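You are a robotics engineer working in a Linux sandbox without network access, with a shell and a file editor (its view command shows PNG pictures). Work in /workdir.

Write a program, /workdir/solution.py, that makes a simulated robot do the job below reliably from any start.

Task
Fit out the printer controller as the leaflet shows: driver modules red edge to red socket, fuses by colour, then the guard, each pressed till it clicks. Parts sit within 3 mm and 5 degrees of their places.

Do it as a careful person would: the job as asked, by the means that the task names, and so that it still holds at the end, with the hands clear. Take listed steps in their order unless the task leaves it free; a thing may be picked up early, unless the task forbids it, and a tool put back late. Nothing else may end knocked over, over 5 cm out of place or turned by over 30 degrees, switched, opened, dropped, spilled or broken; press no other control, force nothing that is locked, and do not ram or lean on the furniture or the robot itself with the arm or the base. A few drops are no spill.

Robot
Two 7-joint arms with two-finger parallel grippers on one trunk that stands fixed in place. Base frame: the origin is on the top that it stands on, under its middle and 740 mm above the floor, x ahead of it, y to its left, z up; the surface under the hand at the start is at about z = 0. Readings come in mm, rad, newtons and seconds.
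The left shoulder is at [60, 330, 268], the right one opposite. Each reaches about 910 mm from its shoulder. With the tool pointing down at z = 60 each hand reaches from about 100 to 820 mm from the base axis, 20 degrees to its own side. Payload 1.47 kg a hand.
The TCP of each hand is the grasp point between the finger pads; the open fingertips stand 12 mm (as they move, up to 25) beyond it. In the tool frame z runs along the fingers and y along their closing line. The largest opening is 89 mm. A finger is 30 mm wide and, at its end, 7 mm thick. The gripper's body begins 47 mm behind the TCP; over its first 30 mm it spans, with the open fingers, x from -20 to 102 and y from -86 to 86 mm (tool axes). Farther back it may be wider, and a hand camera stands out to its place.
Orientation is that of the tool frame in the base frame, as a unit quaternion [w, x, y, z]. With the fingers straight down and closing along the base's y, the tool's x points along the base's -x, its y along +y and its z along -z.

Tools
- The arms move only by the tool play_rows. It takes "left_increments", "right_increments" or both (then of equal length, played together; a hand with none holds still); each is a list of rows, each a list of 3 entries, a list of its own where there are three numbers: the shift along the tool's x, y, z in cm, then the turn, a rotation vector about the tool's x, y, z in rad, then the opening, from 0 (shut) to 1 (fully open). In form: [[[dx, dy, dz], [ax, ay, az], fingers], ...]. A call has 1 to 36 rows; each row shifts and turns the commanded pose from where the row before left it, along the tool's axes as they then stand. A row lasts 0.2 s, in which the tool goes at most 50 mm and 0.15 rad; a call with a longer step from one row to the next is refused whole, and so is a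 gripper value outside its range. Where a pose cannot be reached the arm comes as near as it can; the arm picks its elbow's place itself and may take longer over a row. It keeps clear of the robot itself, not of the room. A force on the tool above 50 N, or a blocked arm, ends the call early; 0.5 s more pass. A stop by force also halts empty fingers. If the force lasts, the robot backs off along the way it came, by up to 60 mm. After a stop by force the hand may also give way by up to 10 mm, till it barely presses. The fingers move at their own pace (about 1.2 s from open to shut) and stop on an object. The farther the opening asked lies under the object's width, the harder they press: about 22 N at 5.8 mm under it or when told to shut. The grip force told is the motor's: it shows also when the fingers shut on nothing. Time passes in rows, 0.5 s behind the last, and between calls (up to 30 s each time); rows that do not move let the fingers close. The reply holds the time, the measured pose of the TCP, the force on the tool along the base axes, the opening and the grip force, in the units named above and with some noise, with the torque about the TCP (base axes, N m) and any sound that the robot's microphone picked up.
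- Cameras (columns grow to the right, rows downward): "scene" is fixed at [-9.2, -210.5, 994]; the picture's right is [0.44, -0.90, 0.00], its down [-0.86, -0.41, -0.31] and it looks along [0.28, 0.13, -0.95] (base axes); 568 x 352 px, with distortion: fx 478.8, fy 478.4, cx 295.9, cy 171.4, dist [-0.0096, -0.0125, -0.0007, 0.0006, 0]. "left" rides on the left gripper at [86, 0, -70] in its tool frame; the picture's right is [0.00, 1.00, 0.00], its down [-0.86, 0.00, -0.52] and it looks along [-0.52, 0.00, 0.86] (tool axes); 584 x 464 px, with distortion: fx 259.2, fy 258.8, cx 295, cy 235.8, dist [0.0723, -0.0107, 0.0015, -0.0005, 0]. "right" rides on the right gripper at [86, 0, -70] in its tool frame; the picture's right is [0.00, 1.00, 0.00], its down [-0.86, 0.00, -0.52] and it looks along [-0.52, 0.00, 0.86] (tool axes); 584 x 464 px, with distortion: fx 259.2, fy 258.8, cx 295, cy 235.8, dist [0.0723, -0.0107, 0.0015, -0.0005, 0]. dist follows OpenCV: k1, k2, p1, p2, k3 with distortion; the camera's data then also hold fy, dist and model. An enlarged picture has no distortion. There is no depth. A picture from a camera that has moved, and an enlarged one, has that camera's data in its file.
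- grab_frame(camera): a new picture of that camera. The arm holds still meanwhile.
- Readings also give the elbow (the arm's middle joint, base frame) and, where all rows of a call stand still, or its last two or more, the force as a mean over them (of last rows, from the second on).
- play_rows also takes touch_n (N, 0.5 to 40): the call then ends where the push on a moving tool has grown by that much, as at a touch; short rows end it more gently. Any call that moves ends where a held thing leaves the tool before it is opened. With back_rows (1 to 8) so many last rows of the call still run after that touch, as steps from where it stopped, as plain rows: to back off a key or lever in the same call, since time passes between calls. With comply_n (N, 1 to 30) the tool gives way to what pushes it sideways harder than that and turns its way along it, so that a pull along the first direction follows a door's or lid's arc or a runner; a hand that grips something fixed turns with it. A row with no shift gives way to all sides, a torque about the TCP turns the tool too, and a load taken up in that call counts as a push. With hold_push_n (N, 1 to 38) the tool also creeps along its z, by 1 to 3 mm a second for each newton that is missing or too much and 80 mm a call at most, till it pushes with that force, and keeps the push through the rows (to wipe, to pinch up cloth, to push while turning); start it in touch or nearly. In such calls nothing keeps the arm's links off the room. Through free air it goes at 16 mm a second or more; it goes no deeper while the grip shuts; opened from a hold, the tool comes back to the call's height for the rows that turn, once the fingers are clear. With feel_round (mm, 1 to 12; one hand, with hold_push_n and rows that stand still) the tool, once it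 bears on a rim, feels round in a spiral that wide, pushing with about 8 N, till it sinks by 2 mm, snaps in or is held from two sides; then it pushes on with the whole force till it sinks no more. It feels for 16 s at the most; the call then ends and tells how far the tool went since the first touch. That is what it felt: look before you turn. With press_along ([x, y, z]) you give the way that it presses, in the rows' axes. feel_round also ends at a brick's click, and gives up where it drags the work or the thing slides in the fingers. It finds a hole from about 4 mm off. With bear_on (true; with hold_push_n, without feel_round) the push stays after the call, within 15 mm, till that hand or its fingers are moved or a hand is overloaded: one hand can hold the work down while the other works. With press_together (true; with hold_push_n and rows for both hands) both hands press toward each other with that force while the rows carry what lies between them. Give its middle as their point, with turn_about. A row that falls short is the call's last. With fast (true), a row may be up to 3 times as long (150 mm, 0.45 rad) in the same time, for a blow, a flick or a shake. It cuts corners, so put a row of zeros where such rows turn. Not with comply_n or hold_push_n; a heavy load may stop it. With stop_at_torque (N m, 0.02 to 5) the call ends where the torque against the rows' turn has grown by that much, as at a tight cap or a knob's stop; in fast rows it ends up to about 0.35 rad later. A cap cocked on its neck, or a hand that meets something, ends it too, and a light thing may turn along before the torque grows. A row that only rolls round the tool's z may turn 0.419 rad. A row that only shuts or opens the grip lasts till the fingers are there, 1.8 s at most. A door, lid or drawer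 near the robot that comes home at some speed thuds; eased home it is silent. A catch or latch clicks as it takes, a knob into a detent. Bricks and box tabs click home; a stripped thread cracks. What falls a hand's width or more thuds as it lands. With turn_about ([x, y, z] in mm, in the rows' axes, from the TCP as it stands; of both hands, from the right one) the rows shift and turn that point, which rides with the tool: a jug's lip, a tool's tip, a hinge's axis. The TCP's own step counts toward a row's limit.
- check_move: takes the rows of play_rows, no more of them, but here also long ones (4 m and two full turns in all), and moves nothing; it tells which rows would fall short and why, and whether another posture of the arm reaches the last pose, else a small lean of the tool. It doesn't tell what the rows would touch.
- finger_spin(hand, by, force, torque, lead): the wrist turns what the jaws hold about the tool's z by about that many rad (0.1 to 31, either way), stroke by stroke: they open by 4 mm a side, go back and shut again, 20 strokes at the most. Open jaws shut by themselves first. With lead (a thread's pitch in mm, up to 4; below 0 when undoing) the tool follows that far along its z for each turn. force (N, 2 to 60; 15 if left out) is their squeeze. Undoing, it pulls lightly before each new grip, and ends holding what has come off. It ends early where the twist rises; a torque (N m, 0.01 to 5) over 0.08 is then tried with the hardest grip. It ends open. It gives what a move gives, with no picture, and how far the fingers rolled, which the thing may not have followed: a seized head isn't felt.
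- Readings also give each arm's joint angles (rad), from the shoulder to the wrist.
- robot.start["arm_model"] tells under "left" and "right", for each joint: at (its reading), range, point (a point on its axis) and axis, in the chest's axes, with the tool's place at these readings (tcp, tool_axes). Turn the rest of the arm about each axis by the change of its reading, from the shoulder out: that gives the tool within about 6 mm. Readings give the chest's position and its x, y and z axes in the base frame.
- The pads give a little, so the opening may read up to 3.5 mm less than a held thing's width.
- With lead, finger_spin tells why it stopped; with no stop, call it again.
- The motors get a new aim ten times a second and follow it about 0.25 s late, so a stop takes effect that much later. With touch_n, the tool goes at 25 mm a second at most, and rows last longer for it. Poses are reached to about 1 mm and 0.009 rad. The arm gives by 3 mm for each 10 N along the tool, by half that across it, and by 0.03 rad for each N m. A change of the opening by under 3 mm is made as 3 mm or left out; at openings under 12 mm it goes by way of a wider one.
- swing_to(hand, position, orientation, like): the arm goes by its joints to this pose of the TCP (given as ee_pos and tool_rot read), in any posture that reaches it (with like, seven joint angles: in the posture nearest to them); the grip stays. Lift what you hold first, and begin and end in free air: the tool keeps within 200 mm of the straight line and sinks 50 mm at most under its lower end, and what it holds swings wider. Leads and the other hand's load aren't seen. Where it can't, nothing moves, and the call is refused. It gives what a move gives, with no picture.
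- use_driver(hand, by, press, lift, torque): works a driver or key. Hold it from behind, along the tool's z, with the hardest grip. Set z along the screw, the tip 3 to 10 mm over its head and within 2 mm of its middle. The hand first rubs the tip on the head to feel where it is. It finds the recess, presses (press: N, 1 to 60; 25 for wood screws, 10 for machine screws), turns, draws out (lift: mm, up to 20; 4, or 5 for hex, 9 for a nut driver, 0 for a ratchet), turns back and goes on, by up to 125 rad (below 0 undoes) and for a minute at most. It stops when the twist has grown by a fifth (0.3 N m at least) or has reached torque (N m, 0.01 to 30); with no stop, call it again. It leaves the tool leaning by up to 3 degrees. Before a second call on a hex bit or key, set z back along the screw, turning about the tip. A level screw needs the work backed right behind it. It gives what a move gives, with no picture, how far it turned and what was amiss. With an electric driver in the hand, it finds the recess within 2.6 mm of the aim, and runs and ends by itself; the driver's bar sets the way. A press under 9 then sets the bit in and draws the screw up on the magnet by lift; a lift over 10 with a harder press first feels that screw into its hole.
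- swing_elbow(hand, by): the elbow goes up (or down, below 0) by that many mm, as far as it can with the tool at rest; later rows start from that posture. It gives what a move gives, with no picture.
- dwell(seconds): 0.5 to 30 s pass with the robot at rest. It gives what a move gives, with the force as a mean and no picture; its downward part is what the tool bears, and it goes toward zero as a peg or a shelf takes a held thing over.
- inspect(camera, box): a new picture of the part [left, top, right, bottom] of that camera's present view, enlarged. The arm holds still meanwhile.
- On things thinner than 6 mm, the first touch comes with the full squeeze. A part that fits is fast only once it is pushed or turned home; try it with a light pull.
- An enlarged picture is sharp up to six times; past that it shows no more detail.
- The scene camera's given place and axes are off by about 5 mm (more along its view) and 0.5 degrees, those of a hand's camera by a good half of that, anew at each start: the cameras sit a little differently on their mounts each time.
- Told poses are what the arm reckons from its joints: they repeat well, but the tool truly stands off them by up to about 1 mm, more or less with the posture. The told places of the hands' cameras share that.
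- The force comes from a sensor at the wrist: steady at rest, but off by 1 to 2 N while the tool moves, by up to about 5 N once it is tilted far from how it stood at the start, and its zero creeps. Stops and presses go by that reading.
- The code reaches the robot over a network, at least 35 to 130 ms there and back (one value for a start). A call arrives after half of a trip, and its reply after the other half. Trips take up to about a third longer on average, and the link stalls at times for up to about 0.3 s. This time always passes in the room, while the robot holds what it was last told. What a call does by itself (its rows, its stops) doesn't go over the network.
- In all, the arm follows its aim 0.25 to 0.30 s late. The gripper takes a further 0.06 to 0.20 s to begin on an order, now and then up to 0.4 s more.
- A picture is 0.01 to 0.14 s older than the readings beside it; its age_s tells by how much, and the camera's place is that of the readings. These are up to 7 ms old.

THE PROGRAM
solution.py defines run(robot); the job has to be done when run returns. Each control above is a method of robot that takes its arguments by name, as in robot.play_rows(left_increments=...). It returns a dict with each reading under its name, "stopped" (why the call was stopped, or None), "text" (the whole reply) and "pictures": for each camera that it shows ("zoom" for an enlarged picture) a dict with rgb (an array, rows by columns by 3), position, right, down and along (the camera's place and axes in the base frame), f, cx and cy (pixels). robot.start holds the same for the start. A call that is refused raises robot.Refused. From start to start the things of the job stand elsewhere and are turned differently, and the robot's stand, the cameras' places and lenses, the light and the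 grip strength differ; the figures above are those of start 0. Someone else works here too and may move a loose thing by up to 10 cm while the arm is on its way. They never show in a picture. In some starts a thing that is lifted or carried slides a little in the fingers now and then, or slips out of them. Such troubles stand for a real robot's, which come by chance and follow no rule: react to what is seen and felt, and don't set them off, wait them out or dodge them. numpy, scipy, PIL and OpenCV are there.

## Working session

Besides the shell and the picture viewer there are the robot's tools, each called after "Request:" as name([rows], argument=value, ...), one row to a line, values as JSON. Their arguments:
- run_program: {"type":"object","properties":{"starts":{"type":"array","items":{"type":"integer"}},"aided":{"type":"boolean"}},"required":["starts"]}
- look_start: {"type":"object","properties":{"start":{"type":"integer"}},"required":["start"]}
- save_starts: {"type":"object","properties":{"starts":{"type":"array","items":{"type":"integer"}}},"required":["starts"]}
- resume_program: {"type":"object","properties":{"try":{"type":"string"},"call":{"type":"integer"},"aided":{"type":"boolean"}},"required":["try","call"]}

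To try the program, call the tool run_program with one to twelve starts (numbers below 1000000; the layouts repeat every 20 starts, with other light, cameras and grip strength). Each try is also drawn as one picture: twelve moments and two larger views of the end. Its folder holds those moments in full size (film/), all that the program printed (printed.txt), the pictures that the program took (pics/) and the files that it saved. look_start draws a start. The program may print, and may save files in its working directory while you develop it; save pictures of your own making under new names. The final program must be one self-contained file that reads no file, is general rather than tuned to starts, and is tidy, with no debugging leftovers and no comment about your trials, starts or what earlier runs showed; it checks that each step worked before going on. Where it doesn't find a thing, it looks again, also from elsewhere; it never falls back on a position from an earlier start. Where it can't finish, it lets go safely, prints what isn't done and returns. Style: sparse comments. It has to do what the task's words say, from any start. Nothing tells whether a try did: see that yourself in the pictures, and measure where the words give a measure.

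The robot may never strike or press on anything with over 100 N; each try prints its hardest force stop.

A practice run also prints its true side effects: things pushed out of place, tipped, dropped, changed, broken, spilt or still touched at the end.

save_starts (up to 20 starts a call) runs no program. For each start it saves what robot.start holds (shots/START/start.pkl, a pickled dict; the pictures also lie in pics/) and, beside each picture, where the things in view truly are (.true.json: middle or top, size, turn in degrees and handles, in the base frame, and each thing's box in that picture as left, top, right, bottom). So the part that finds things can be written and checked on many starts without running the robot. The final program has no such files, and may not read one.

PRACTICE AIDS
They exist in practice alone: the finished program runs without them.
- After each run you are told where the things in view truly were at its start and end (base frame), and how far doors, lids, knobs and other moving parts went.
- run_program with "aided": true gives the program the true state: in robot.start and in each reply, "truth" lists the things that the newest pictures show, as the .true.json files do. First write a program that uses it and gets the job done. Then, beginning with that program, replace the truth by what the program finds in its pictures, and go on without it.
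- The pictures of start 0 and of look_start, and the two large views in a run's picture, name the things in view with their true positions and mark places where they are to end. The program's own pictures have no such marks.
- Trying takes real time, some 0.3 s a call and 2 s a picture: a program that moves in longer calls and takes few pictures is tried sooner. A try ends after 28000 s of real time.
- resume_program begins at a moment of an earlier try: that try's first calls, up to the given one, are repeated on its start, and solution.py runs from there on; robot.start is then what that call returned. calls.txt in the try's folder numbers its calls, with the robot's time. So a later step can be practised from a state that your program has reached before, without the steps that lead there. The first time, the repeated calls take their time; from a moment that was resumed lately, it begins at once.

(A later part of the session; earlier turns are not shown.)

View /workdir/v/a.png

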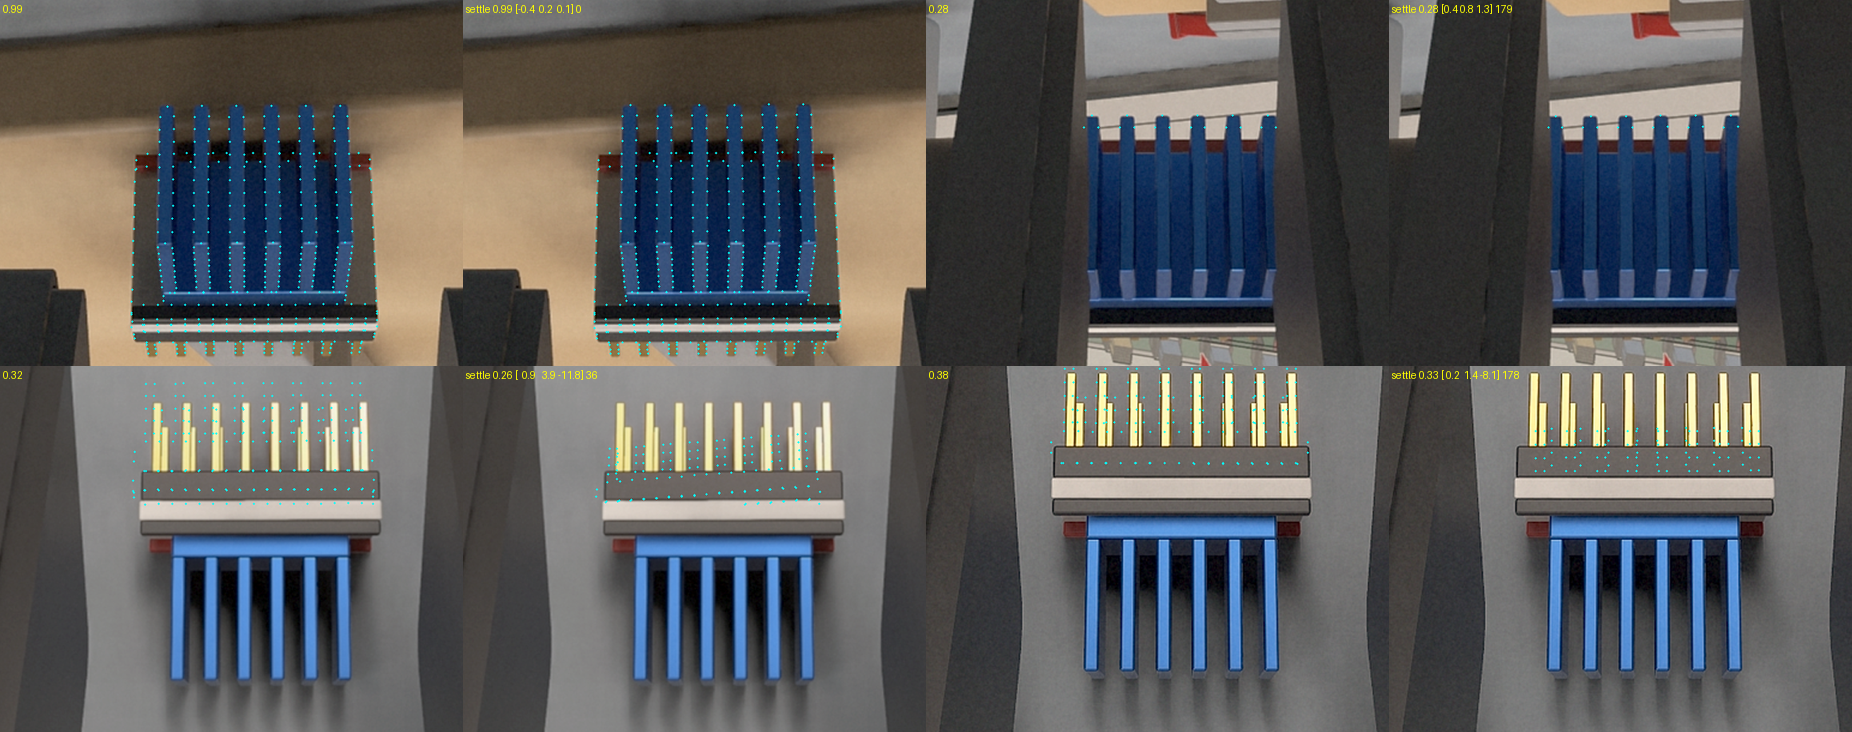

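```bash
cd /workdir; ls dev; wc -l dev/*.py; cat dev/build.sh; cat dev/p1_geo.py
```

```text
base.py
build.sh
ctl.pkl
ctl2.pkl
eng0.py
lg.sh
m_board.py
m_ctl.py
m_ctl2.py
m_guard.py
m_parts.py
mont.py
p1_geo.py
p2_models.py
p3_vis.py
p4_arm.py
p5_task.py
p6_job.py
parts0.pkl
pics.py
rect.py
show.py
t1.py
t_common.py
t_dbg.py
t_dims.py
t_parts.py
t_plan.py
t_scene.py
x1.py
x2.py
x3.py
x4.py
x5.py
x6.py
x7.py
x8.py
x_common.py
    52 dev/base.py
   112 dev/eng0.py
    25 dev/m_board.py
    42 dev/m_ctl.py
    27 dev/m_ctl2.py
    18 dev/m_guard.py
    28 dev/m_parts.py
    12 dev/mont.py
   132 dev/p1_geo.py
   249 dev/p2_models.py
   271 dev/p3_vis.py
   177 dev/p4_arm.py
   172 dev/p5_task.py
   229 dev/p6_job.py
     7 dev/pics.py
    17 dev/rect.py
    16 dev/show.py
     6 dev/t1.py
    42 dev/t_common.py
    16 dev/t_dbg.py
    15 dev/t_dims.py
    20 dev/t_parts.py
    12 dev/t_plan.py
    24 dev/t_scene.py
    49 dev/x1.py
    36 dev/x2.py
    45 dev/x3.py
    24 dev/x4.py
    14 dev/x5.py
    26 dev/x6.py
    10 dev/x7.py
    33 dev/x8.py
    43 dev/x_common.py
  2001 total
#!/bin/bash
# build.sh [extra files] -> /workdir/solution.py
cd /workdir/dev; cat p[0-9]_*.py "$@" > ../solution.py
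"""Fits out the printer controller: four driver modules, two fuses, then the guard.

Lengths are in mm. Poses are 4x4 matrices. Things are modelled as sets of boxes; they are found
by colour, measured by fitting the models' edges to enlarged pictures, and turned upright by
setting them down and gripping them anew.
"""
import collections
import copy
import functools
import itertools

import cv2
import numpy as np
from scipy.optimize import least_squares
from scipy.spatial.transform import Rotation

X, Y, Z = EYE = np.eye(3)
rad, norm, inv = np.radians, np.linalg.norm, np.linalg.inv
rng = np.random.default_rng(0)


# ---------------------------------------------------------------- geometry

def turn(vector):
    return Rotation.from_rotvec(vector).as_matrix()


def turn_vector(R):
    return Rotation.from_matrix(R).as_rotvec()


def unit(v):
    return v / (norm(v, axis=-1, keepdims=True) + 1e-12)


def angle(a, b):
    return np.degrees(np.arccos(np.clip(np.sum(unit(a) * unit(b), -1), -1, 1)))


def pose(R=EYE, t=(0, 0, 0)):
    R, t = np.asarray(R, float), np.asarray(t, float)
    T = np.zeros(np.broadcast_shapes(R.shape[:-2], t.shape[:-1]) + (4, 4))
    T[..., :3, :3], T[..., :3, 3], T[..., 3, 3] = R, t, 1
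    return T


def shift(t):
    return pose(EYE, t)


def apply(T, points):
    return np.asarray(points, float) @ T[:3, :3].T + T[:3, 3]


def nudge(T, step, about):
    """T shifted by step[:3] and turned by step[3:] round its own point `about`."""
    R = turn(step[..., 3:]) @ T[..., :3, :3]
    return pose(R, T[..., :3, 3] + (T[..., :3, :3] - R) @ about + step[..., :3])


def apart(A, B, about=(0, 0, 0)):
    return (norm(apply(A, about) - apply(B, about)),
            np.degrees(norm(turn_vector(A[:3, :3].T @ B[:3, :3]))))


def align(a, b):
    """The least turn that takes direction a to b."""
    return turn(unit(np.cross(a, b)) * rad(angle(a, b))[..., None])


def sphere(n):
    k = np.arange(n) + 0.5
    z, a = 1 - 2 * k / n, k * np.pi * (3 - 5 ** 0.5)
    return np.stack([np.sqrt(1 - z * z) * np.cos(a), np.sqrt(1 - z * z) * np.sin(a), z], 1)


def grid(*axes):
    return np.stack(np.meshgrid(*axes, indexing="ij"), -1).reshape(-1, len(axes)).astype(float)


def ray_hits(origins, ways, boxes):
    """How far each ray runs to each box (centre, half size); inf where it misses."""
    near, far = -np.inf, np.inf
    for k in range(3):
        rate = 1 / np.where(np.abs(ways[:, k]) < 1e-9, 1e-9, ways[:, k])[:, None]
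        middle = (boxes[:, k] - origins[:, k, None]) * rate
        reach = boxes[:, 3 + k] * np.abs(rate)
        near, far = np.maximum(near, middle - reach), np.minimum(far, middle + reach)
    return np.where((near <= far) & (far > 0), near, np.inf)


def first_hit(origins, ways, shapes):
    """How far each ray runs to the nearest of the shapes (pose, boxes)."""
    runs = np.full(len(ways), np.inf)
    for T, boxes in shapes:
        runs = np.minimum(runs, ray_hits(apply(inv(T), origins), ways @ T[:3, :3], boxes).min(1))
    return runs


def clearance(poses, boxes, obstacles, cap=3.0):
    """How far the boxes, at each of the poses, stay from the obstacles (pose, boxes), up to cap."""
    least = np.full(len(poses), float(cap))
    for (T, fixed), first in itertools.product(obstacles, range(0, len(poses), 1500)):
        local = inv(T) @ poses[first:first + 1500]
        own = local[:, :3, :3].transpose(0, 2, 1)
        between = (boxes[:, :3] @ own + local[:, None, :3, 3])[:, :, None] - fixed[:, :3]
        gap = (np.abs(between) - (boxes[:, 3:] @ np.abs(own))[:, :, None] - fixed[:, 3:]).max(-1)
        n, k, m = np.nonzero(gap < cap)
        crossed = unit(np.cross(own[n][:, :, None], EYE) + 1e-6).reshape(-1, 9, 3)
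        axes = np.concatenate([own[n], crossed], 1)
        more = (np.abs(axes @ between[n, k, m, :, None]) - np.abs(axes) @ fixed[m, 3:, None]
                - np.abs(axes @ local[n, :3, :3]) @ boxes[k, 3:, None])
        np.minimum.at(least, first + n, np.maximum(gap[n, k, m], more.max((1, 2))))
    return least


def corners(boxes):
    return boxes[:, None, :3] + boxes[:, None, 3:] * grid(*[(-1, 1)] * 3)


def grown(boxes, by):
    return boxes + np.repeat([0, by], 3)


def lowest(T, boxes):
    return (T[..., 2, :3] @ corners(boxes).reshape(-1, 3).T).min(-1) + T[..., 2, 3]


def raised(T, by):
    return shift(np.multiply.outer(by, Z)) @ T
```

```bash
cd /workdir/dev; cat p2_models.py
```

```text
# ---------------------------------------------------------------- models

PAINTS = ["blue", "gold", "red", "black", "grey", "pins", "green", "orange", "wood", "paper",
          "not green", "not wood", "not paper"]
DIRECTIONS, NOTHING, HALF_TURN = sphere(500), np.zeros((0, 6)), pose(turn(Z * np.pi))
# A box that the pads may pinch along an axis, and wider boxes that they must then miss.
Hold = collections.namedtuple("Hold", "axis centre size keep_off cost for_pressing")


class Model:
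    """Boxes, with sample points along their edges and painted points on their faces."""

    def __init__(self, name, spacing, centre=(0, 0, 0)):
        self.name, self.colour, self.spacing = name, name.split()[0], spacing
        self.centre = np.array(centre, float)
        self.boxes, self.glass, self.edges, self.pitch = NOTHING, NOTHING, np.zeros((0, 14)), np.inf
        self.painted, self.marks, self.faces = np.zeros((0, 7)), np.zeros((0, 4)), None
        self.holds, self.rests, self.prongs, self.grain = [], [], 0, 1.0
        self.sights, self.turns = [((0, 0, 2), 70)], [np.eye(4), HALF_TURN]

    @property
    def solid(self):
        return self.painted[:, :6] if len(self.painted) else self.boxes

    @property
    def bulk(self):
        return np.vstack([self.solid, self.glass])

    def line(self, middle, along, half, n1=Z, n2=Z, rounding=0.0):
        n = max(1, round(2 * half / self.spacing))
        half = max(half - 0.3 - rounding, 0.01)
        rows = [[*(middle + along * half * ((2 * k + 1) / n - 1)), *along, *n1, *n2, rounding, self.pitch]
                for k in range(n)]
        self.edges = np.vstack([self.edges, rows])

    def box(self, centre, size, paint=None, rounding=0.0, edges="all"):
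        centre, half = np.array(centre, float), np.array(size) / 2
        self.boxes = np.vstack([self.boxes, [*centre, *half]])
        if paint:
            self.paint(centre, size, paint)
        for a, i, j in itertools.product(range(3), (-1, 1), (-1, 1)):
            n1, n2 = EYE[a - 1] * i, EYE[a - 2] * j
            if edges == "all" or edges == "upper" and min(n1[2], n2[2]) >= 0 or edges == "upright" and a == 2:
                self.line(centre + (n1 + n2) * half, EYE[a], half[a], n1, n2, rounding)

    def paint(self, centre, size, paint):
        self.painted = np.vstack([self.painted, [*centre, *np.array(size) / 2, PAINTS.index(paint)]])

    def outline(self, centre, width, length, corner=0):
        for side in (-1, 1):
            self.line(np.array(centre) + Y * side * length / 2, X, width / 2 - corner)
            self.line(np.array(centre) + X * side * width / 2, Y, length / 2 - corner)

    def mark(self, points, paint):
        self.marks = np.vstack([self.marks, np.c_[points, np.full(len(points), PAINTS.index(paint))]])

    def hold(self, axis, centre, size, keep_off=NOTHING, cost=0.0, for_pressing=False):
        self.holds.append(Hold(axis, np.array(centre, float), np.array(size, float), keep_off, cost, for_pressing))

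    def seen_from(self, ways):
        """For each viewing direction the painted points in sight: x, y, z, paint (-1 pads)."""
        if len(self.marks):
            return np.where(ways[:, 2, None, None] < -0.2, self.marks, -1).astype(np.float32)
        if self.faces is None:
            reach = norm(corners(self.solid) - self.centre, axis=2).max()
            sheet = grid(*[np.linspace(-reach, reach, 34)] * 2, [-60])
            self.grain, seen = (2 * reach / 33) ** 2, []
            for way in DIRECTIONS:
                origins = self.centre + sheet @ align(Z, way).T
                runs = ray_hits(origins, np.tile(way, (len(sheet), 1)), self.painted)
                hit = np.isfinite(runs.min(1))
                seen.append(np.c_[origins[hit] + runs.min(1)[hit, None] * way,
                                  self.painted[runs.argmin(1)[hit], 6]])
            self.faces = np.full((len(seen), max(map(len, seen)), 4), -1, np.float32)
            for face, points in zip(self.faces, seen):
                face[:len(points)] = points
        return self.faces[(ways @ DIRECTIONS.T).argmax(1)]

    def contour(self, eye, reach=0):
        """The edge points in sight from `eye` with no like edge within `reach`, and their directions."""
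        edges = self.edges[self.edges[:, 13] > 3 * reach]
        at, along, n1, n2 = (edges[:, k:k + 3] for k in (0, 3, 6, 9))
        ray = unit(eye - at)
        f1, f2 = (ray * n1).sum(1), (ray * n2).sum(1)
        out = unit(np.cross(along, ray))
        out *= np.sign((out * (n1 + n2)).sum(1))[:, None]
        out = np.where(((f1 > 0) & (f2 > 0))[:, None], unit(n1 + n2), out)
        ok = np.maximum(f1, f2) > 0.1
        ok[ok] = np.isinf(ray_hits((at + 0.06 * (n1 + n2))[ok], ray[ok], self.boxes)).all(1)
        return (at + edges[:, 12:13] * (out - n1 - n2))[ok], along[ok]


class Thing:
    """A model at a pose. With a carrier (an arm, the controller) it rides along."""

    def __init__(self, model, T, carrier=None):
        self.model, self.carrier = model, carrier
        self.pose = T

    @property
    def pose(self):
        return self.carrier.pose @ self.local if self.carrier else self.local

    @pose.setter
    def pose(self, T):
        self.local = inv(self.carrier.pose) @ T if self.carrier else T

    @property
    def centre(self):
        return apply(self.pose, self.model.centre)

    @property
    def shape(self):
        return self.pose, self.model.solid


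def make_module(colour):
    """Origin between the headers' undersides; the red edge lies at -x."""
    m = Model(colour + " module", 1.2, (0, 0, 10.6))
    m.box((0, 0, 3.3), (15.3, 20.4, 1.6), "grey", 0.1)
    for side, paint in ((-1, "red"), (1, "black")):
        m.box((6.55 * side, 0, 1.25), (2.2, 20.2, 2.5), paint, 0.1)
        m.box((7 * side, 0, 4.7), (1.3, 20.2, 1.2), paint, 0.1)
        m.paint((6.35 * side, 0, -3), (0.7, 18.5, 6), "pins")
        for k in range(8):
            m.box((6.35 * side, 2.54 * (k - 3.5), -3), (0.7, 0.7, 6), edges="upright")
    m.box((0, 0, 5.55), (12, 15, 2.9), rounding=0.1)
    for k in range(6):
        m.box((0, 2.77 * (k - 2.5), 12), (12, 1.15, 10), rounding=0.1)
    m.paint((0, 0, 10.55), (12, 15, 12.9), colour)
    base = np.array([[0, 0, 0, 7.65, 10.2, 6]])
    for axis, cost in ((0, 0.2), (1, 0)):
        m.hold(axis, (0, 0, 10.55), (12, 15, 12.9), base, cost, True)
        m.hold(axis, (0, 0, 2.5), (15.3, 20.4, 4), cost=0.1)
    m.hold(2, (0, 0, 5.5), (13.4, 15, 23), cost=0.6)
    m.rests = turn(rad([97 * Y, -97 * Y, 102 * X, -102 * X]))
    m.prongs, m.turns = 6, [np.eye(4)]
    return m


def make_fuse(colour):
    """Origin under the body, between the blades."""
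    m = Model(colour + " fuse", 0.8, (0, 0, 6.3))
    m.box((0, 0, 5.3), (18.7, 3.9, 10.6), colour, 0.4)
    m.box((0, 0, 11.55), (19.3, 5.35, 1.9), colour, 0.4)
    for side in (-1, 1):
        m.box((4.65 * side, 0, -3.25), (5.2, 0.65, 6.5), "grey", 0.1)
    m.hold(0, (0, 0, 6.3), (19.2, 4.2, 12.5), cost=0.2, for_pressing=True)
    m.hold(1, (0, 0, 6.3), (19, 5.2, 12.5), for_pressing=True)
    m.hold(2, (0, 0, 3), (14.5, 0.65, 19), cost=0.8)
    m.rests = turn(rad([86 * X, -86 * X]))
    m.prongs = 6.5
    return m


SOCKETS = [(x, 22, 8.8) for x in (-48, -16, 16, 48)]
HOLDERS = [(-52, -24, 8.7), (-16, -24, 8.7)]
POSTS = grid((-83, 83), (-44, 44))
STANDS = [(-30, 55, 8.4), (30, 55, 8.4)]
GUARD_SEAT = (0, 0, 30)


def make_controller():
    """Origin on top of the circuit board, in its middle."""
    m = Model("controller", 2.0)
    m.box((0, 0, -0.8), (150, 84, 1.6))
    m.box((0, 0, -24), (200, 110, 32), edges=None)
    for x, y, z in SOCKETS:
        for side in (-1, 1):
            m.pitch = 4
            m.box((x + 6.35 * side, y, z / 2), (4, 22.6, z), rounding=0.2, edges="upper")
            m.pitch = 1.8
            for k in range(8):
                m.outline((x + 6.35 * side, y + 2.54 * (k - 3.5), z + 0.02), 1.39, 1.39)
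        m.box((x, 38.5, 4), (12, 5, 8), edges=None)
        m.mark(grid([x - 6.35], y + np.linspace(-9, 9, 10), [z]), "red")
    for (x, y, z), colour in zip(HOLDERS, ("red", "blue")):
        m.pitch = 5
        m.box((x, y, z / 2), (23.9, 8.8, z), rounding=0.5, edges="upper")
        m.box((x, -35, -0.05), (24.2, 8.2, 0.2), edges=None)
        m.pitch = 2.5
        for side in (-1, 1):
            m.outline((x + 4.65 * side, y, z + 0.02), 5.9, 1.8)
        m.mark(grid(x + np.array([-10, -9, 9, 10]), (-37, -35, -33), [0]), colour)
    m.box((21, -19, 0.85), (13.8, 13.8, 1.7), edges=None)
    m.box((59.4, -19, 6), (11, 24, 12), edges=None)
    m.box((43, -18, 5), (8, 20, 10), edges=None)
    for x, y in POSTS:
        m.box((x, y, 15.5), (9, 9, 47), edges=None)
        m.mark(grid([x], [y], np.linspace(0, 30, 8)), "orange")
    m.mark(grid(np.linspace(-70, 70, 15), (-8, -2, 4), [0]), "green")
    m.mark(grid((-71, 71), np.linspace(-30, 30, 7), [0]), "green")
    m.mark(grid((-80, 80), np.linspace(-30, 30, 7), [0]), "not green")
    m.mark(grid(np.linspace(-60, 60, 9), (-47, 47), [0]), "not green")
    return m


def make_board():
    """The board that the parts come on. Origin on its top, in the middle."""
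    m = Model("board", 2.0)
    m.box((0, 0, -4.5), (130, 150, 9), rounding=0.5, edges="upper")
    for x, y in grid((-30, 30), (-35, 15)):
        m.box((x, y, 5.2), (10.2, 24, 10.4), rounding=0.5, edges="upper")
        m.mark(grid([x], y + np.linspace(-8, 8, 5), [9]), "not wood")
    for x, y, z in STANDS:
        for side in (-1, 1):
            m.box((x, y + 3.4 * side, z / 2), (22, 5, z), rounding=0.4, edges="upper")
        m.mark(grid(x + np.linspace(-8, 8, 5), (y - 3, y + 3), [7]), "not wood")
    m.mark(grid((-60, -48, -10, 0, 10, 48, 60), np.linspace(-70, 70, 9), [0]), "wood")
    m.mark(grid((-77, -70, 70, 77), np.linspace(-70, 70, 7), [0]), "not wood")
    m.mark(grid(np.linspace(-60, 60, 7), (-87, -80, 80, 87), [0]), "not wood")
    return m


def make_leaflet():
    """Origin in the middle of the lower edge; y runs up the sheet."""
    m = Model("leaflet", 4.0)
    m.outline((0, 148.5, 0.02), 420, 297)
    m.box((0, 148.5, -45), (420, 297, 90), edges=None)
    m.mark(grid(np.linspace(-205, 205, 18), (3, 14, 130, 150, 290), [0]), "paper")
    m.mark(grid((-207, -196, 196, 207), np.linspace(10, 280, 12), [0]), "paper")
    m.mark(grid(np.linspace(-205, 205, 18), (-18, -7), [0]), "not paper")
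    m.mark(grid((-228, -217, 217, 228), np.linspace(10, 280, 12), [0]), "not paper")
    return m


def make_guard():
    """Origin in the middle of the clear plate's underside."""
    m = Model("orange guard", 1.5, (0, 0, 13))
    m.box((0, 0, 12), (48, 13, 20), rounding=2, edges="upper")
    m.edges = m.edges[m.edges[:, 2] > 5]
    m.paint((0, 0, 13), (48, 13, 18), "orange")
    m.outline((0, 0, 4), 182, 104, corner=7)
    for (x, y), a in itertools.product(POSTS, np.arange(16) * np.pi / 8):
        m.line(np.array([x + 3 * np.cos(a), y + 3 * np.sin(a), 4]), turn(Z * a) @ Y, 0.1)
    m.glass = np.array([[0, 0, 2, 91, 52, 2.0]])
    m.hold(1, (0, 0, 13), (44, 13, 18), m.glass, for_pressing=True)
    m.rests, m.prongs, m.sights = EYE[None], 9, [((0, 0, 0), 250)] + [((x, y, 0), 50) for x, y in POSTS]
    return m


TABLE = np.eye(4), np.array([[300, 0, -50, 1500, 1500, 50.0]])
CONTROLLER, BOARD, LEAFLET, GUARD = make_controller(), make_board(), make_leaflet(), make_guard()
LYING = {CONTROLLER: shift(Z * 40), LEAFLET: pose(turn(X * rad(63.2))), BOARD: shift(Z * 8.9)}
BLUE_MODULE, GOLD_MODULE = make_module("blue"), make_module("gold")
RED_FUSE, BLUE_FUSE = make_fuse("red"), make_fuse("blue")
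STEPS = list(zip([BLUE_MODULE] * 3 + [GOLD_MODULE, RED_FUSE, BLUE_FUSE, GUARD], SOCKETS + HOLDERS + [GUARD_SEAT]))
```

```bash
cd /workdir/dev; cat p3_vis.py
```

```text
# ---------------------------------------------------------------- vision

def ramp(value, low, high):
    return np.clip((value - low) / (high - low), 0, 1)


def colours(rgb):
    """How much each pixel looks like each colour, from 0 to 1. The table counts as neutral grey."""
    r, g, b = cv2.split(cv2.GaussianBlur(rgb, (0, 0), 1.0))

    def over(p, q):
        return (p - q) / (p + q + 10)

    warm, yellow = over(r, g), over(g, b)
    low, high = np.minimum(np.minimum(r, g), b), np.maximum(np.maximum(r, g), b)
    return {"blue": ramp(over(b, r), 0.1, 0.22) * ramp(over(b, g), 0.04, 0.12),
            "gold": ramp(yellow, 0.3, 0.42) * ramp(warm, 0.35, 0.27) * ramp(warm, -0.03, 0.04),
            "red": ramp(warm, 0.18, 0.3) * ramp(yellow - 0.15 * warm, 0.16, 0.06),
            "green": ramp(over(g, np.maximum(r, b)), 0.06, 0.16),
            "orange": ramp(warm, 0.24, 0.32) * ramp(yellow, 0.08, 0.18),
            "wood": ramp(over(r, b), 0.12, 0.2) * ramp(yellow, 0.42, 0.34) * ramp(warm, 0.28, 0.22),
            "plain": ramp(over(high, low), 0.27, 0.17),
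            "paper": ramp(over(r, b), 0.025, 0.05) * ramp(over(high, low), 0.18, 0.13) * ramp(low, 45, 65),
            "light": high / np.median(high)}


def balance(view):
    """Gains that make the table, the largest plain surface, neutral."""
    plain = view.rgb[(view.colour["plain"] > 0.9) & (view.colour["light"] > 0.6)]
    return 1 / np.median(plain / (plain.mean(1, keepdims=True) + 0.01), 0)


class View:
    """An enlarged picture, its camera's pose, and the shapes that stand in the way of sight."""

    def __init__(self, picture, camera, gains, screens):
        self.pose, self.f, self.middle = camera, picture["f"], np.array([picture["cx"], picture["cy"]])
        self.rgb = (picture["rgb"] * gains).astype(np.float32)
        self.size = np.array(self.rgb.shape[1::-1])
        self.soft = cv2.GaussianBlur(np.sqrt(self.rgb / 255), (0, 0), 0.8)
        self.colour = colours(self.rgb)
        self.screens, self.maps, self.depth, self.slack = list(screens), None, None, 0

    @property
    def eye(self):
        return self.pose[:3, 3]

    def past(self, shapes, slack=0):
        """The same view with more in the way, and with colours counted up to `slack` mm off."""
        view = copy.copy(self)
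        view.screens, view.maps, view.slack = self.screens + list(shapes), None, slack
        return view

    def project(self, points):
        q = (points - self.eye) @ self.pose[:3, :3]
        return q[..., :2] / np.maximum(q[..., 2:], 1) * self.f + self.middle

    def ray(self, pixels):
        flat = (np.asarray(pixels, float) - self.middle) / self.f
        return unit(np.concatenate([flat, np.ones_like(flat[..., :1])], -1) @ self.pose[:3, :3].T)

    def inside(self, pixels, margin=0):
        return ((pixels >= margin) & (pixels <= self.size - 1 - margin)).all(-1)

    def clear(self, points):
        ways = unit(self.eye - points)
        return first_hit(points, ways, self.screens) > norm(points - self.eye, axis=1)

    def paint_maps(self, depth):
        """Per paint, the evidence of each pixel; none where something nearer than `depth` hides it."""
        if self.maps is None:
            c, scale, self.depth = self.colour, self.f / depth, depth
            dark = ramp(c["light"], 0.75, 0.5)
            maps = {k: 2 * c[k] - 1 for k in ("blue", "gold", "red", "orange", "wood", "paper")}
            maps.update({"not " + k: -3 * c[k] for k in ("green", "wood", "paper")})
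            maps["green"] = c["green"] - 0.2
            maps["black"] = c["plain"] * (0.3 + 1.2 * dark) - 0.8
            maps["grey"] = c["plain"] * (1.1 - 0.3 * dark) - 0.8
            maps["pins"] = np.minimum(1, 3.5 * cv2.GaussianBlur(c["gold"], (0, 0), 0.8 * scale)) - 0.5
            pixels = grid(np.arange(3, self.size[1], 6), np.arange(3, self.size[0], 6))[:, ::-1]
            free = self.clear(self.eye + self.ray(pixels) * depth).reshape(-1, len(range(3, self.size[0], 6)))
            free = cv2.resize(free.astype(np.float32), tuple(self.size))
            reach = np.ones([2 * round(self.slack * scale) + 1] * 2)
            stack = [cv2.dilate(cv2.GaussianBlur(maps[k], (0, 0), max(0.7, 0.3 * scale)), reach) * free
                     for k in PAINTS]
            self.maps = np.pad(np.stack(stack), ((0, 1), (1, 1), (1, 1)))
        return self.maps

    def fresh(self, colour, known):
        """The map of a colour without what the known shapes cover."""
        left = self.colour[colour].copy()
        for T, boxes in known:
            for outline in self.project(apply(T, corners(boxes))):
                cv2.fillConvexPoly(left, cv2.convexHull(np.clip(outline, -9000, 9000).astype(np.int32)), 0)
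        return left

    def blobs(self, colour, known, ground):
        """Patches of a colour that the known shapes do not explain: their areas and places."""
        mask = cv2.morphologyEx((self.fresh(colour, known) > 0.5).astype(np.uint8), cv2.MORPH_CLOSE, np.ones((3, 3)))
        _, _, stats, middles = cv2.connectedComponentsWithStats(mask)
        rays = self.ray(middles[1:])
        runs = first_hit(np.tile(self.eye, (len(rays), 1)), rays, ground) - 10
        areas = stats[1:, cv2.CC_STAT_AREA] * (runs / self.f) ** 2
        return [(area, self.eye + ray * run) for area, ray, run in zip(areas, rays, runs) if 8 < area < 2500]


def spot(views, colour, near, known):
    """The point round `near` where all the views see most of a colour, and how much."""
    steps = grid(*[np.arange(-18, 19, 2)] * 3)
    votes = np.exp(-(steps ** 2).sum(1) / 900)
    for view in views:
        blurred = cv2.GaussianBlur(view.fresh(colour, known), (0, 0), 3.5 * view.f / norm(near - view.eye))
        votes = votes * cv2.remap(blurred, view.project(near + steps)[None].astype(np.float32), None, 1)[0]
    return near + steps[votes.argmax()], votes.max() ** (1 / len(views))


def paint_score(model, poses, views):
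    total = np.zeros(len(poses))
    for view in views:
        local = (inv(view.pose) @ poses).astype(np.float32)
        centres = local[:, :3, :3] @ model.centre + local[:, :3, 3]
        maps = view.paint_maps(np.median(norm(centres, axis=1)))
        area = np.ones(len(poses)) if len(model.marks) else (view.depth / norm(centres, axis=1)) ** 2
        ways = np.einsum("nji,nj->ni", local[:, :3, :3], unit(centres))
        for k in range(0, len(poses), 500):
            part, seen = local[k:k + 500], model.seen_from(ways[k:k + 500])
            q = seen[..., :3] @ part[:, :3, :3].transpose(0, 2, 1) + part[:, None, :3, 3]
            at = np.clip(q[..., :2] / np.maximum(q[..., 2:], 1) * view.f + view.middle + 1.5, 0, view.size + 1)
            at = at.astype(int)
            total[k:k + 500] += area[k:k + 500] * maps[seen[..., 3].astype(int), at[..., 1], at[..., 0]].sum(1)
    return total * model.grain


def climb(model, T, views, spread, rounds=7, count=120):
    """The pose near T whose paints agree best with the pictures. Rows of `spread` are search steps."""
    for k in range(rounds):
        steps = rng.normal(size=(count, len(spread))) @ spread * 0.72 ** k
        steps[0] = 0
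        scores = paint_score(model, nudge(T, steps, model.centre), views)
        T = nudge(T, steps[np.argsort(-scores)[:count // 12]].mean(0), model.centre)
    return T, paint_score(model, T[None], views)[0]


def edge_matches(model, T, view, reach):
    """Model edge points, the picture's edges within `reach` mm of them, and how many were sought."""
    points, along = model.contour(apply(inv(T), view.eye), reach)
    world = apply(T, points)
    scale = view.f / norm(apply(T, model.centre) - view.eye)
    span = max(2, round(reach * scale))
    at = view.project(world)
    way = view.project(world + along @ T[:3, :3].T) - at
    ok = view.inside(at, span + 3) & (norm(way, axis=1) > 0.3 * scale) & view.clear(world)
    points, at, way = points[ok], at[ok], unit(way[ok])
    normal = way[:, ::-1] * (-1, 1)
    if not len(at):
        return points, at, normal, 0
    steps = np.arange(-span - 2, span + 3)
    profile = 0
    for slide in (-0.25 * scale, 0, 0.25 * scale):
        where = (at[:, None] + steps[:, None] * normal[:, None] + slide * way[:, None]).astype(np.float32)
        profile = profile + cv2.remap(view.soft, where, None, cv2.INTER_LINEAR) / 3
    slope = norm(profile[:, 2:] - profile[:, :-2], axis=2) / 2
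    peak = (slope[:, 1:-1] >= slope[:, 2:]) & (slope[:, 1:-1] > slope[:, :-2])
    best = (np.minimum(slope[:, 1:-1], 0.05) * peak * np.exp(-1.5 * (steps[2:-2] / span) ** 2)).argmax(1)
    rows = np.arange(len(best))
    before, top, after = (slope[rows, best + k] for k in range(3))
    offset = steps[2:-2][best] + 0.5 * (before - after) / np.minimum(before - 2 * top + after, -1e-6)
    ok = (top > 0.012) & peak[rows, best]
    return points[ok], (at + offset[:, None] * normal)[ok], normal[ok], len(at)


def fit_edges(model, T, views, reaches=(1.2, 0.8, 0.6, 0.4, 0.3), free=np.eye(6), firmness=1e-3):
    """T refined on the pictures' edges, and the share of the model's edges that they bear out."""
    start = T
    for reach in reaches:
        matches = [edge_matches(model, T, view, reach) for view in views]
        for _ in range(3):
            rows, misses, pixel = [], [], []
            for view, (points, at, normal, _) in zip(views, matches):
                world = apply(T, points)
                across = unit(np.cross(view.ray(at), view.ray(at + normal[:, ::-1] * (1, -1))))
                rows.append(np.c_[across, np.cross(world - apply(T, model.centre), across)] @ free.T)
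                misses.append(((view.eye - world) * across).sum(1))
                pixel.append(norm(world - view.eye, axis=1) / view.f)
            rows, misses, pixel = map(np.concatenate, (rows, misses, pixel))
            weights = 1 / (1 + (3 * misses / reach) ** 2) ** 2
            drift = np.r_[apply(T, model.centre) - apply(start, model.centre),
                          turn_vector(T[:3, :3] @ start[:3, :3].T)]
            prior = free * (firmness * np.array([1, 1, 1, 100, 100, 100]))
            step = np.linalg.solve((rows.T * weights) @ rows + prior @ free.T,
                                   (rows.T * weights) @ misses - prior @ drift)
            T = nudge(T, step @ free, model.centre)
    sought = sum(match[3] for match in matches)
    return T, (np.abs(misses) < 0.06 + 0.7 * pixel).sum() / max(sought, 60)


ATTITUDES = np.array([turn(Z * a) @ align(up, Z) for up in sphere(150) for a in rad(np.arange(0, 360, 15))])


def search_steps(model, T, view, size):
    depth = unit(apply(T, model.centre) - view.eye)
    return np.vstack([np.diag([1.3, 1.3, 1.3, 0.12, 0.12, 0.12]), [*(5 * depth), 0, 0, 0]]) * size


def settle(model, T, views, size=1.0):
    """A part's pose near T: the pose, its share of edges and its paint score."""
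    T = climb(model, T, views, search_steps(model, T, views[0], size))[0]
    T = fit_edges(model, T, views, (1.2, 0.8, 0.6, 0.5))[0]
    share = np.mean([fit_edges(model, T, [view], (0.5, 0.3), firmness=5)[1] for view in views])
    both = np.stack([T, T @ HALF_TURN])
    scores = paint_score(model, both, views)
    return both[scores.argmax()], share, scores.max() / len(views)


def distinct(poses, scores, count, gap):
    """The best poses that lie more than that many mm or degrees apart."""
    chosen = []
    for k in np.argsort(-scores)[:400]:
        if len(chosen) < count and all(max(apart(poses[k], other)) > gap for other in chosen):
            chosen.append(poses[k])
    return chosen


def find_part(model, near, views):
    """As settle, for a part in any attitude whose colour is seen at `near`."""
    across, pull = 0.01 * EYE, 0.01 * ATTITUDES @ model.centre
    for view in views:
        way = unit(near - view.eye)
        seen = model.seen_from(way @ ATTITUDES)
        own = seen[..., 3:] == PAINTS.index(model.colour)
        middles = ((seen[..., :3] * own).sum(1) + model.centre) / (own.sum(1) + 1)
        flat = EYE - np.outer(way, way)
        across, pull = across + flat, pull + np.einsum("nij,nj->ni", ATTITUDES, middles) @ flat
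    poses = pose(ATTITUDES, near - pull @ inv(across))
    chosen = distinct(poses, paint_score(model, poses, [view.past([], 0.8) for view in views]), 12, 28)
    rough = [climb(model, T, views, search_steps(model, T, views[0], 1.2), 5, 96) for T in chosen]
    rough.sort(key=lambda found: -found[1])
    return max((settle(model, T, views, 0.6) for T, _ in rough[:5]), key=merit)


def merit(found):
    return found[1] * max(found[2], 0) ** 0.5


def refit(model, T, views, spread, enough=0.85, tries=8, **options):
    """fit_edges from T and, while that falls short, from poses round it."""
    best = T, -1
    for k in range(tries):
        start = nudge(T, rng.normal(size=len(spread)) @ spread * min(k, 1), model.centre)
        best = max(best, fit_edges(model, start, views, **options), key=lambda fit: fit[1])
        if best[1] >= enough:
            break
    return best


LEVEL, UPRIGHT = np.eye(6)[[0, 1, 5]], np.eye(6)[[0, 1, 2, 5]]


def locate(model, views):
    """Where a big thing lies on the table: its pose and its share of edges."""
    turns = turn(np.outer(rad(np.arange(0, 360, 9)), Z))
    poses = pose(turns[:, None], grid(np.arange(120, 620, 14), np.arange(-480, 360, 14), [0])).reshape(-1, 4, 4)
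    poses = poses @ LYING[model]
    rough = distinct(poses, paint_score(model, poses, [view.past([], 7) for view in views]), 10, 30)
    spread = LEVEL * (1, 1, 0, 0, 0, 0.01)
    near = [view.past([], 2.5) for view in views]
    rough = [climb(model, climb(model, T, near, 8 * spread)[0], views, 2 * spread, 4) for T in rough]
    rough.sort(key=lambda found: -found[1])
    fits = [(*refit(model, T, views, 1.5 * spread, 0.7, reaches=(5, 3, 2, 1.5, 1), free=LEVEL), score)
            for T, score in rough[:4]]
    return max(fits, key=merit)[:2]
```

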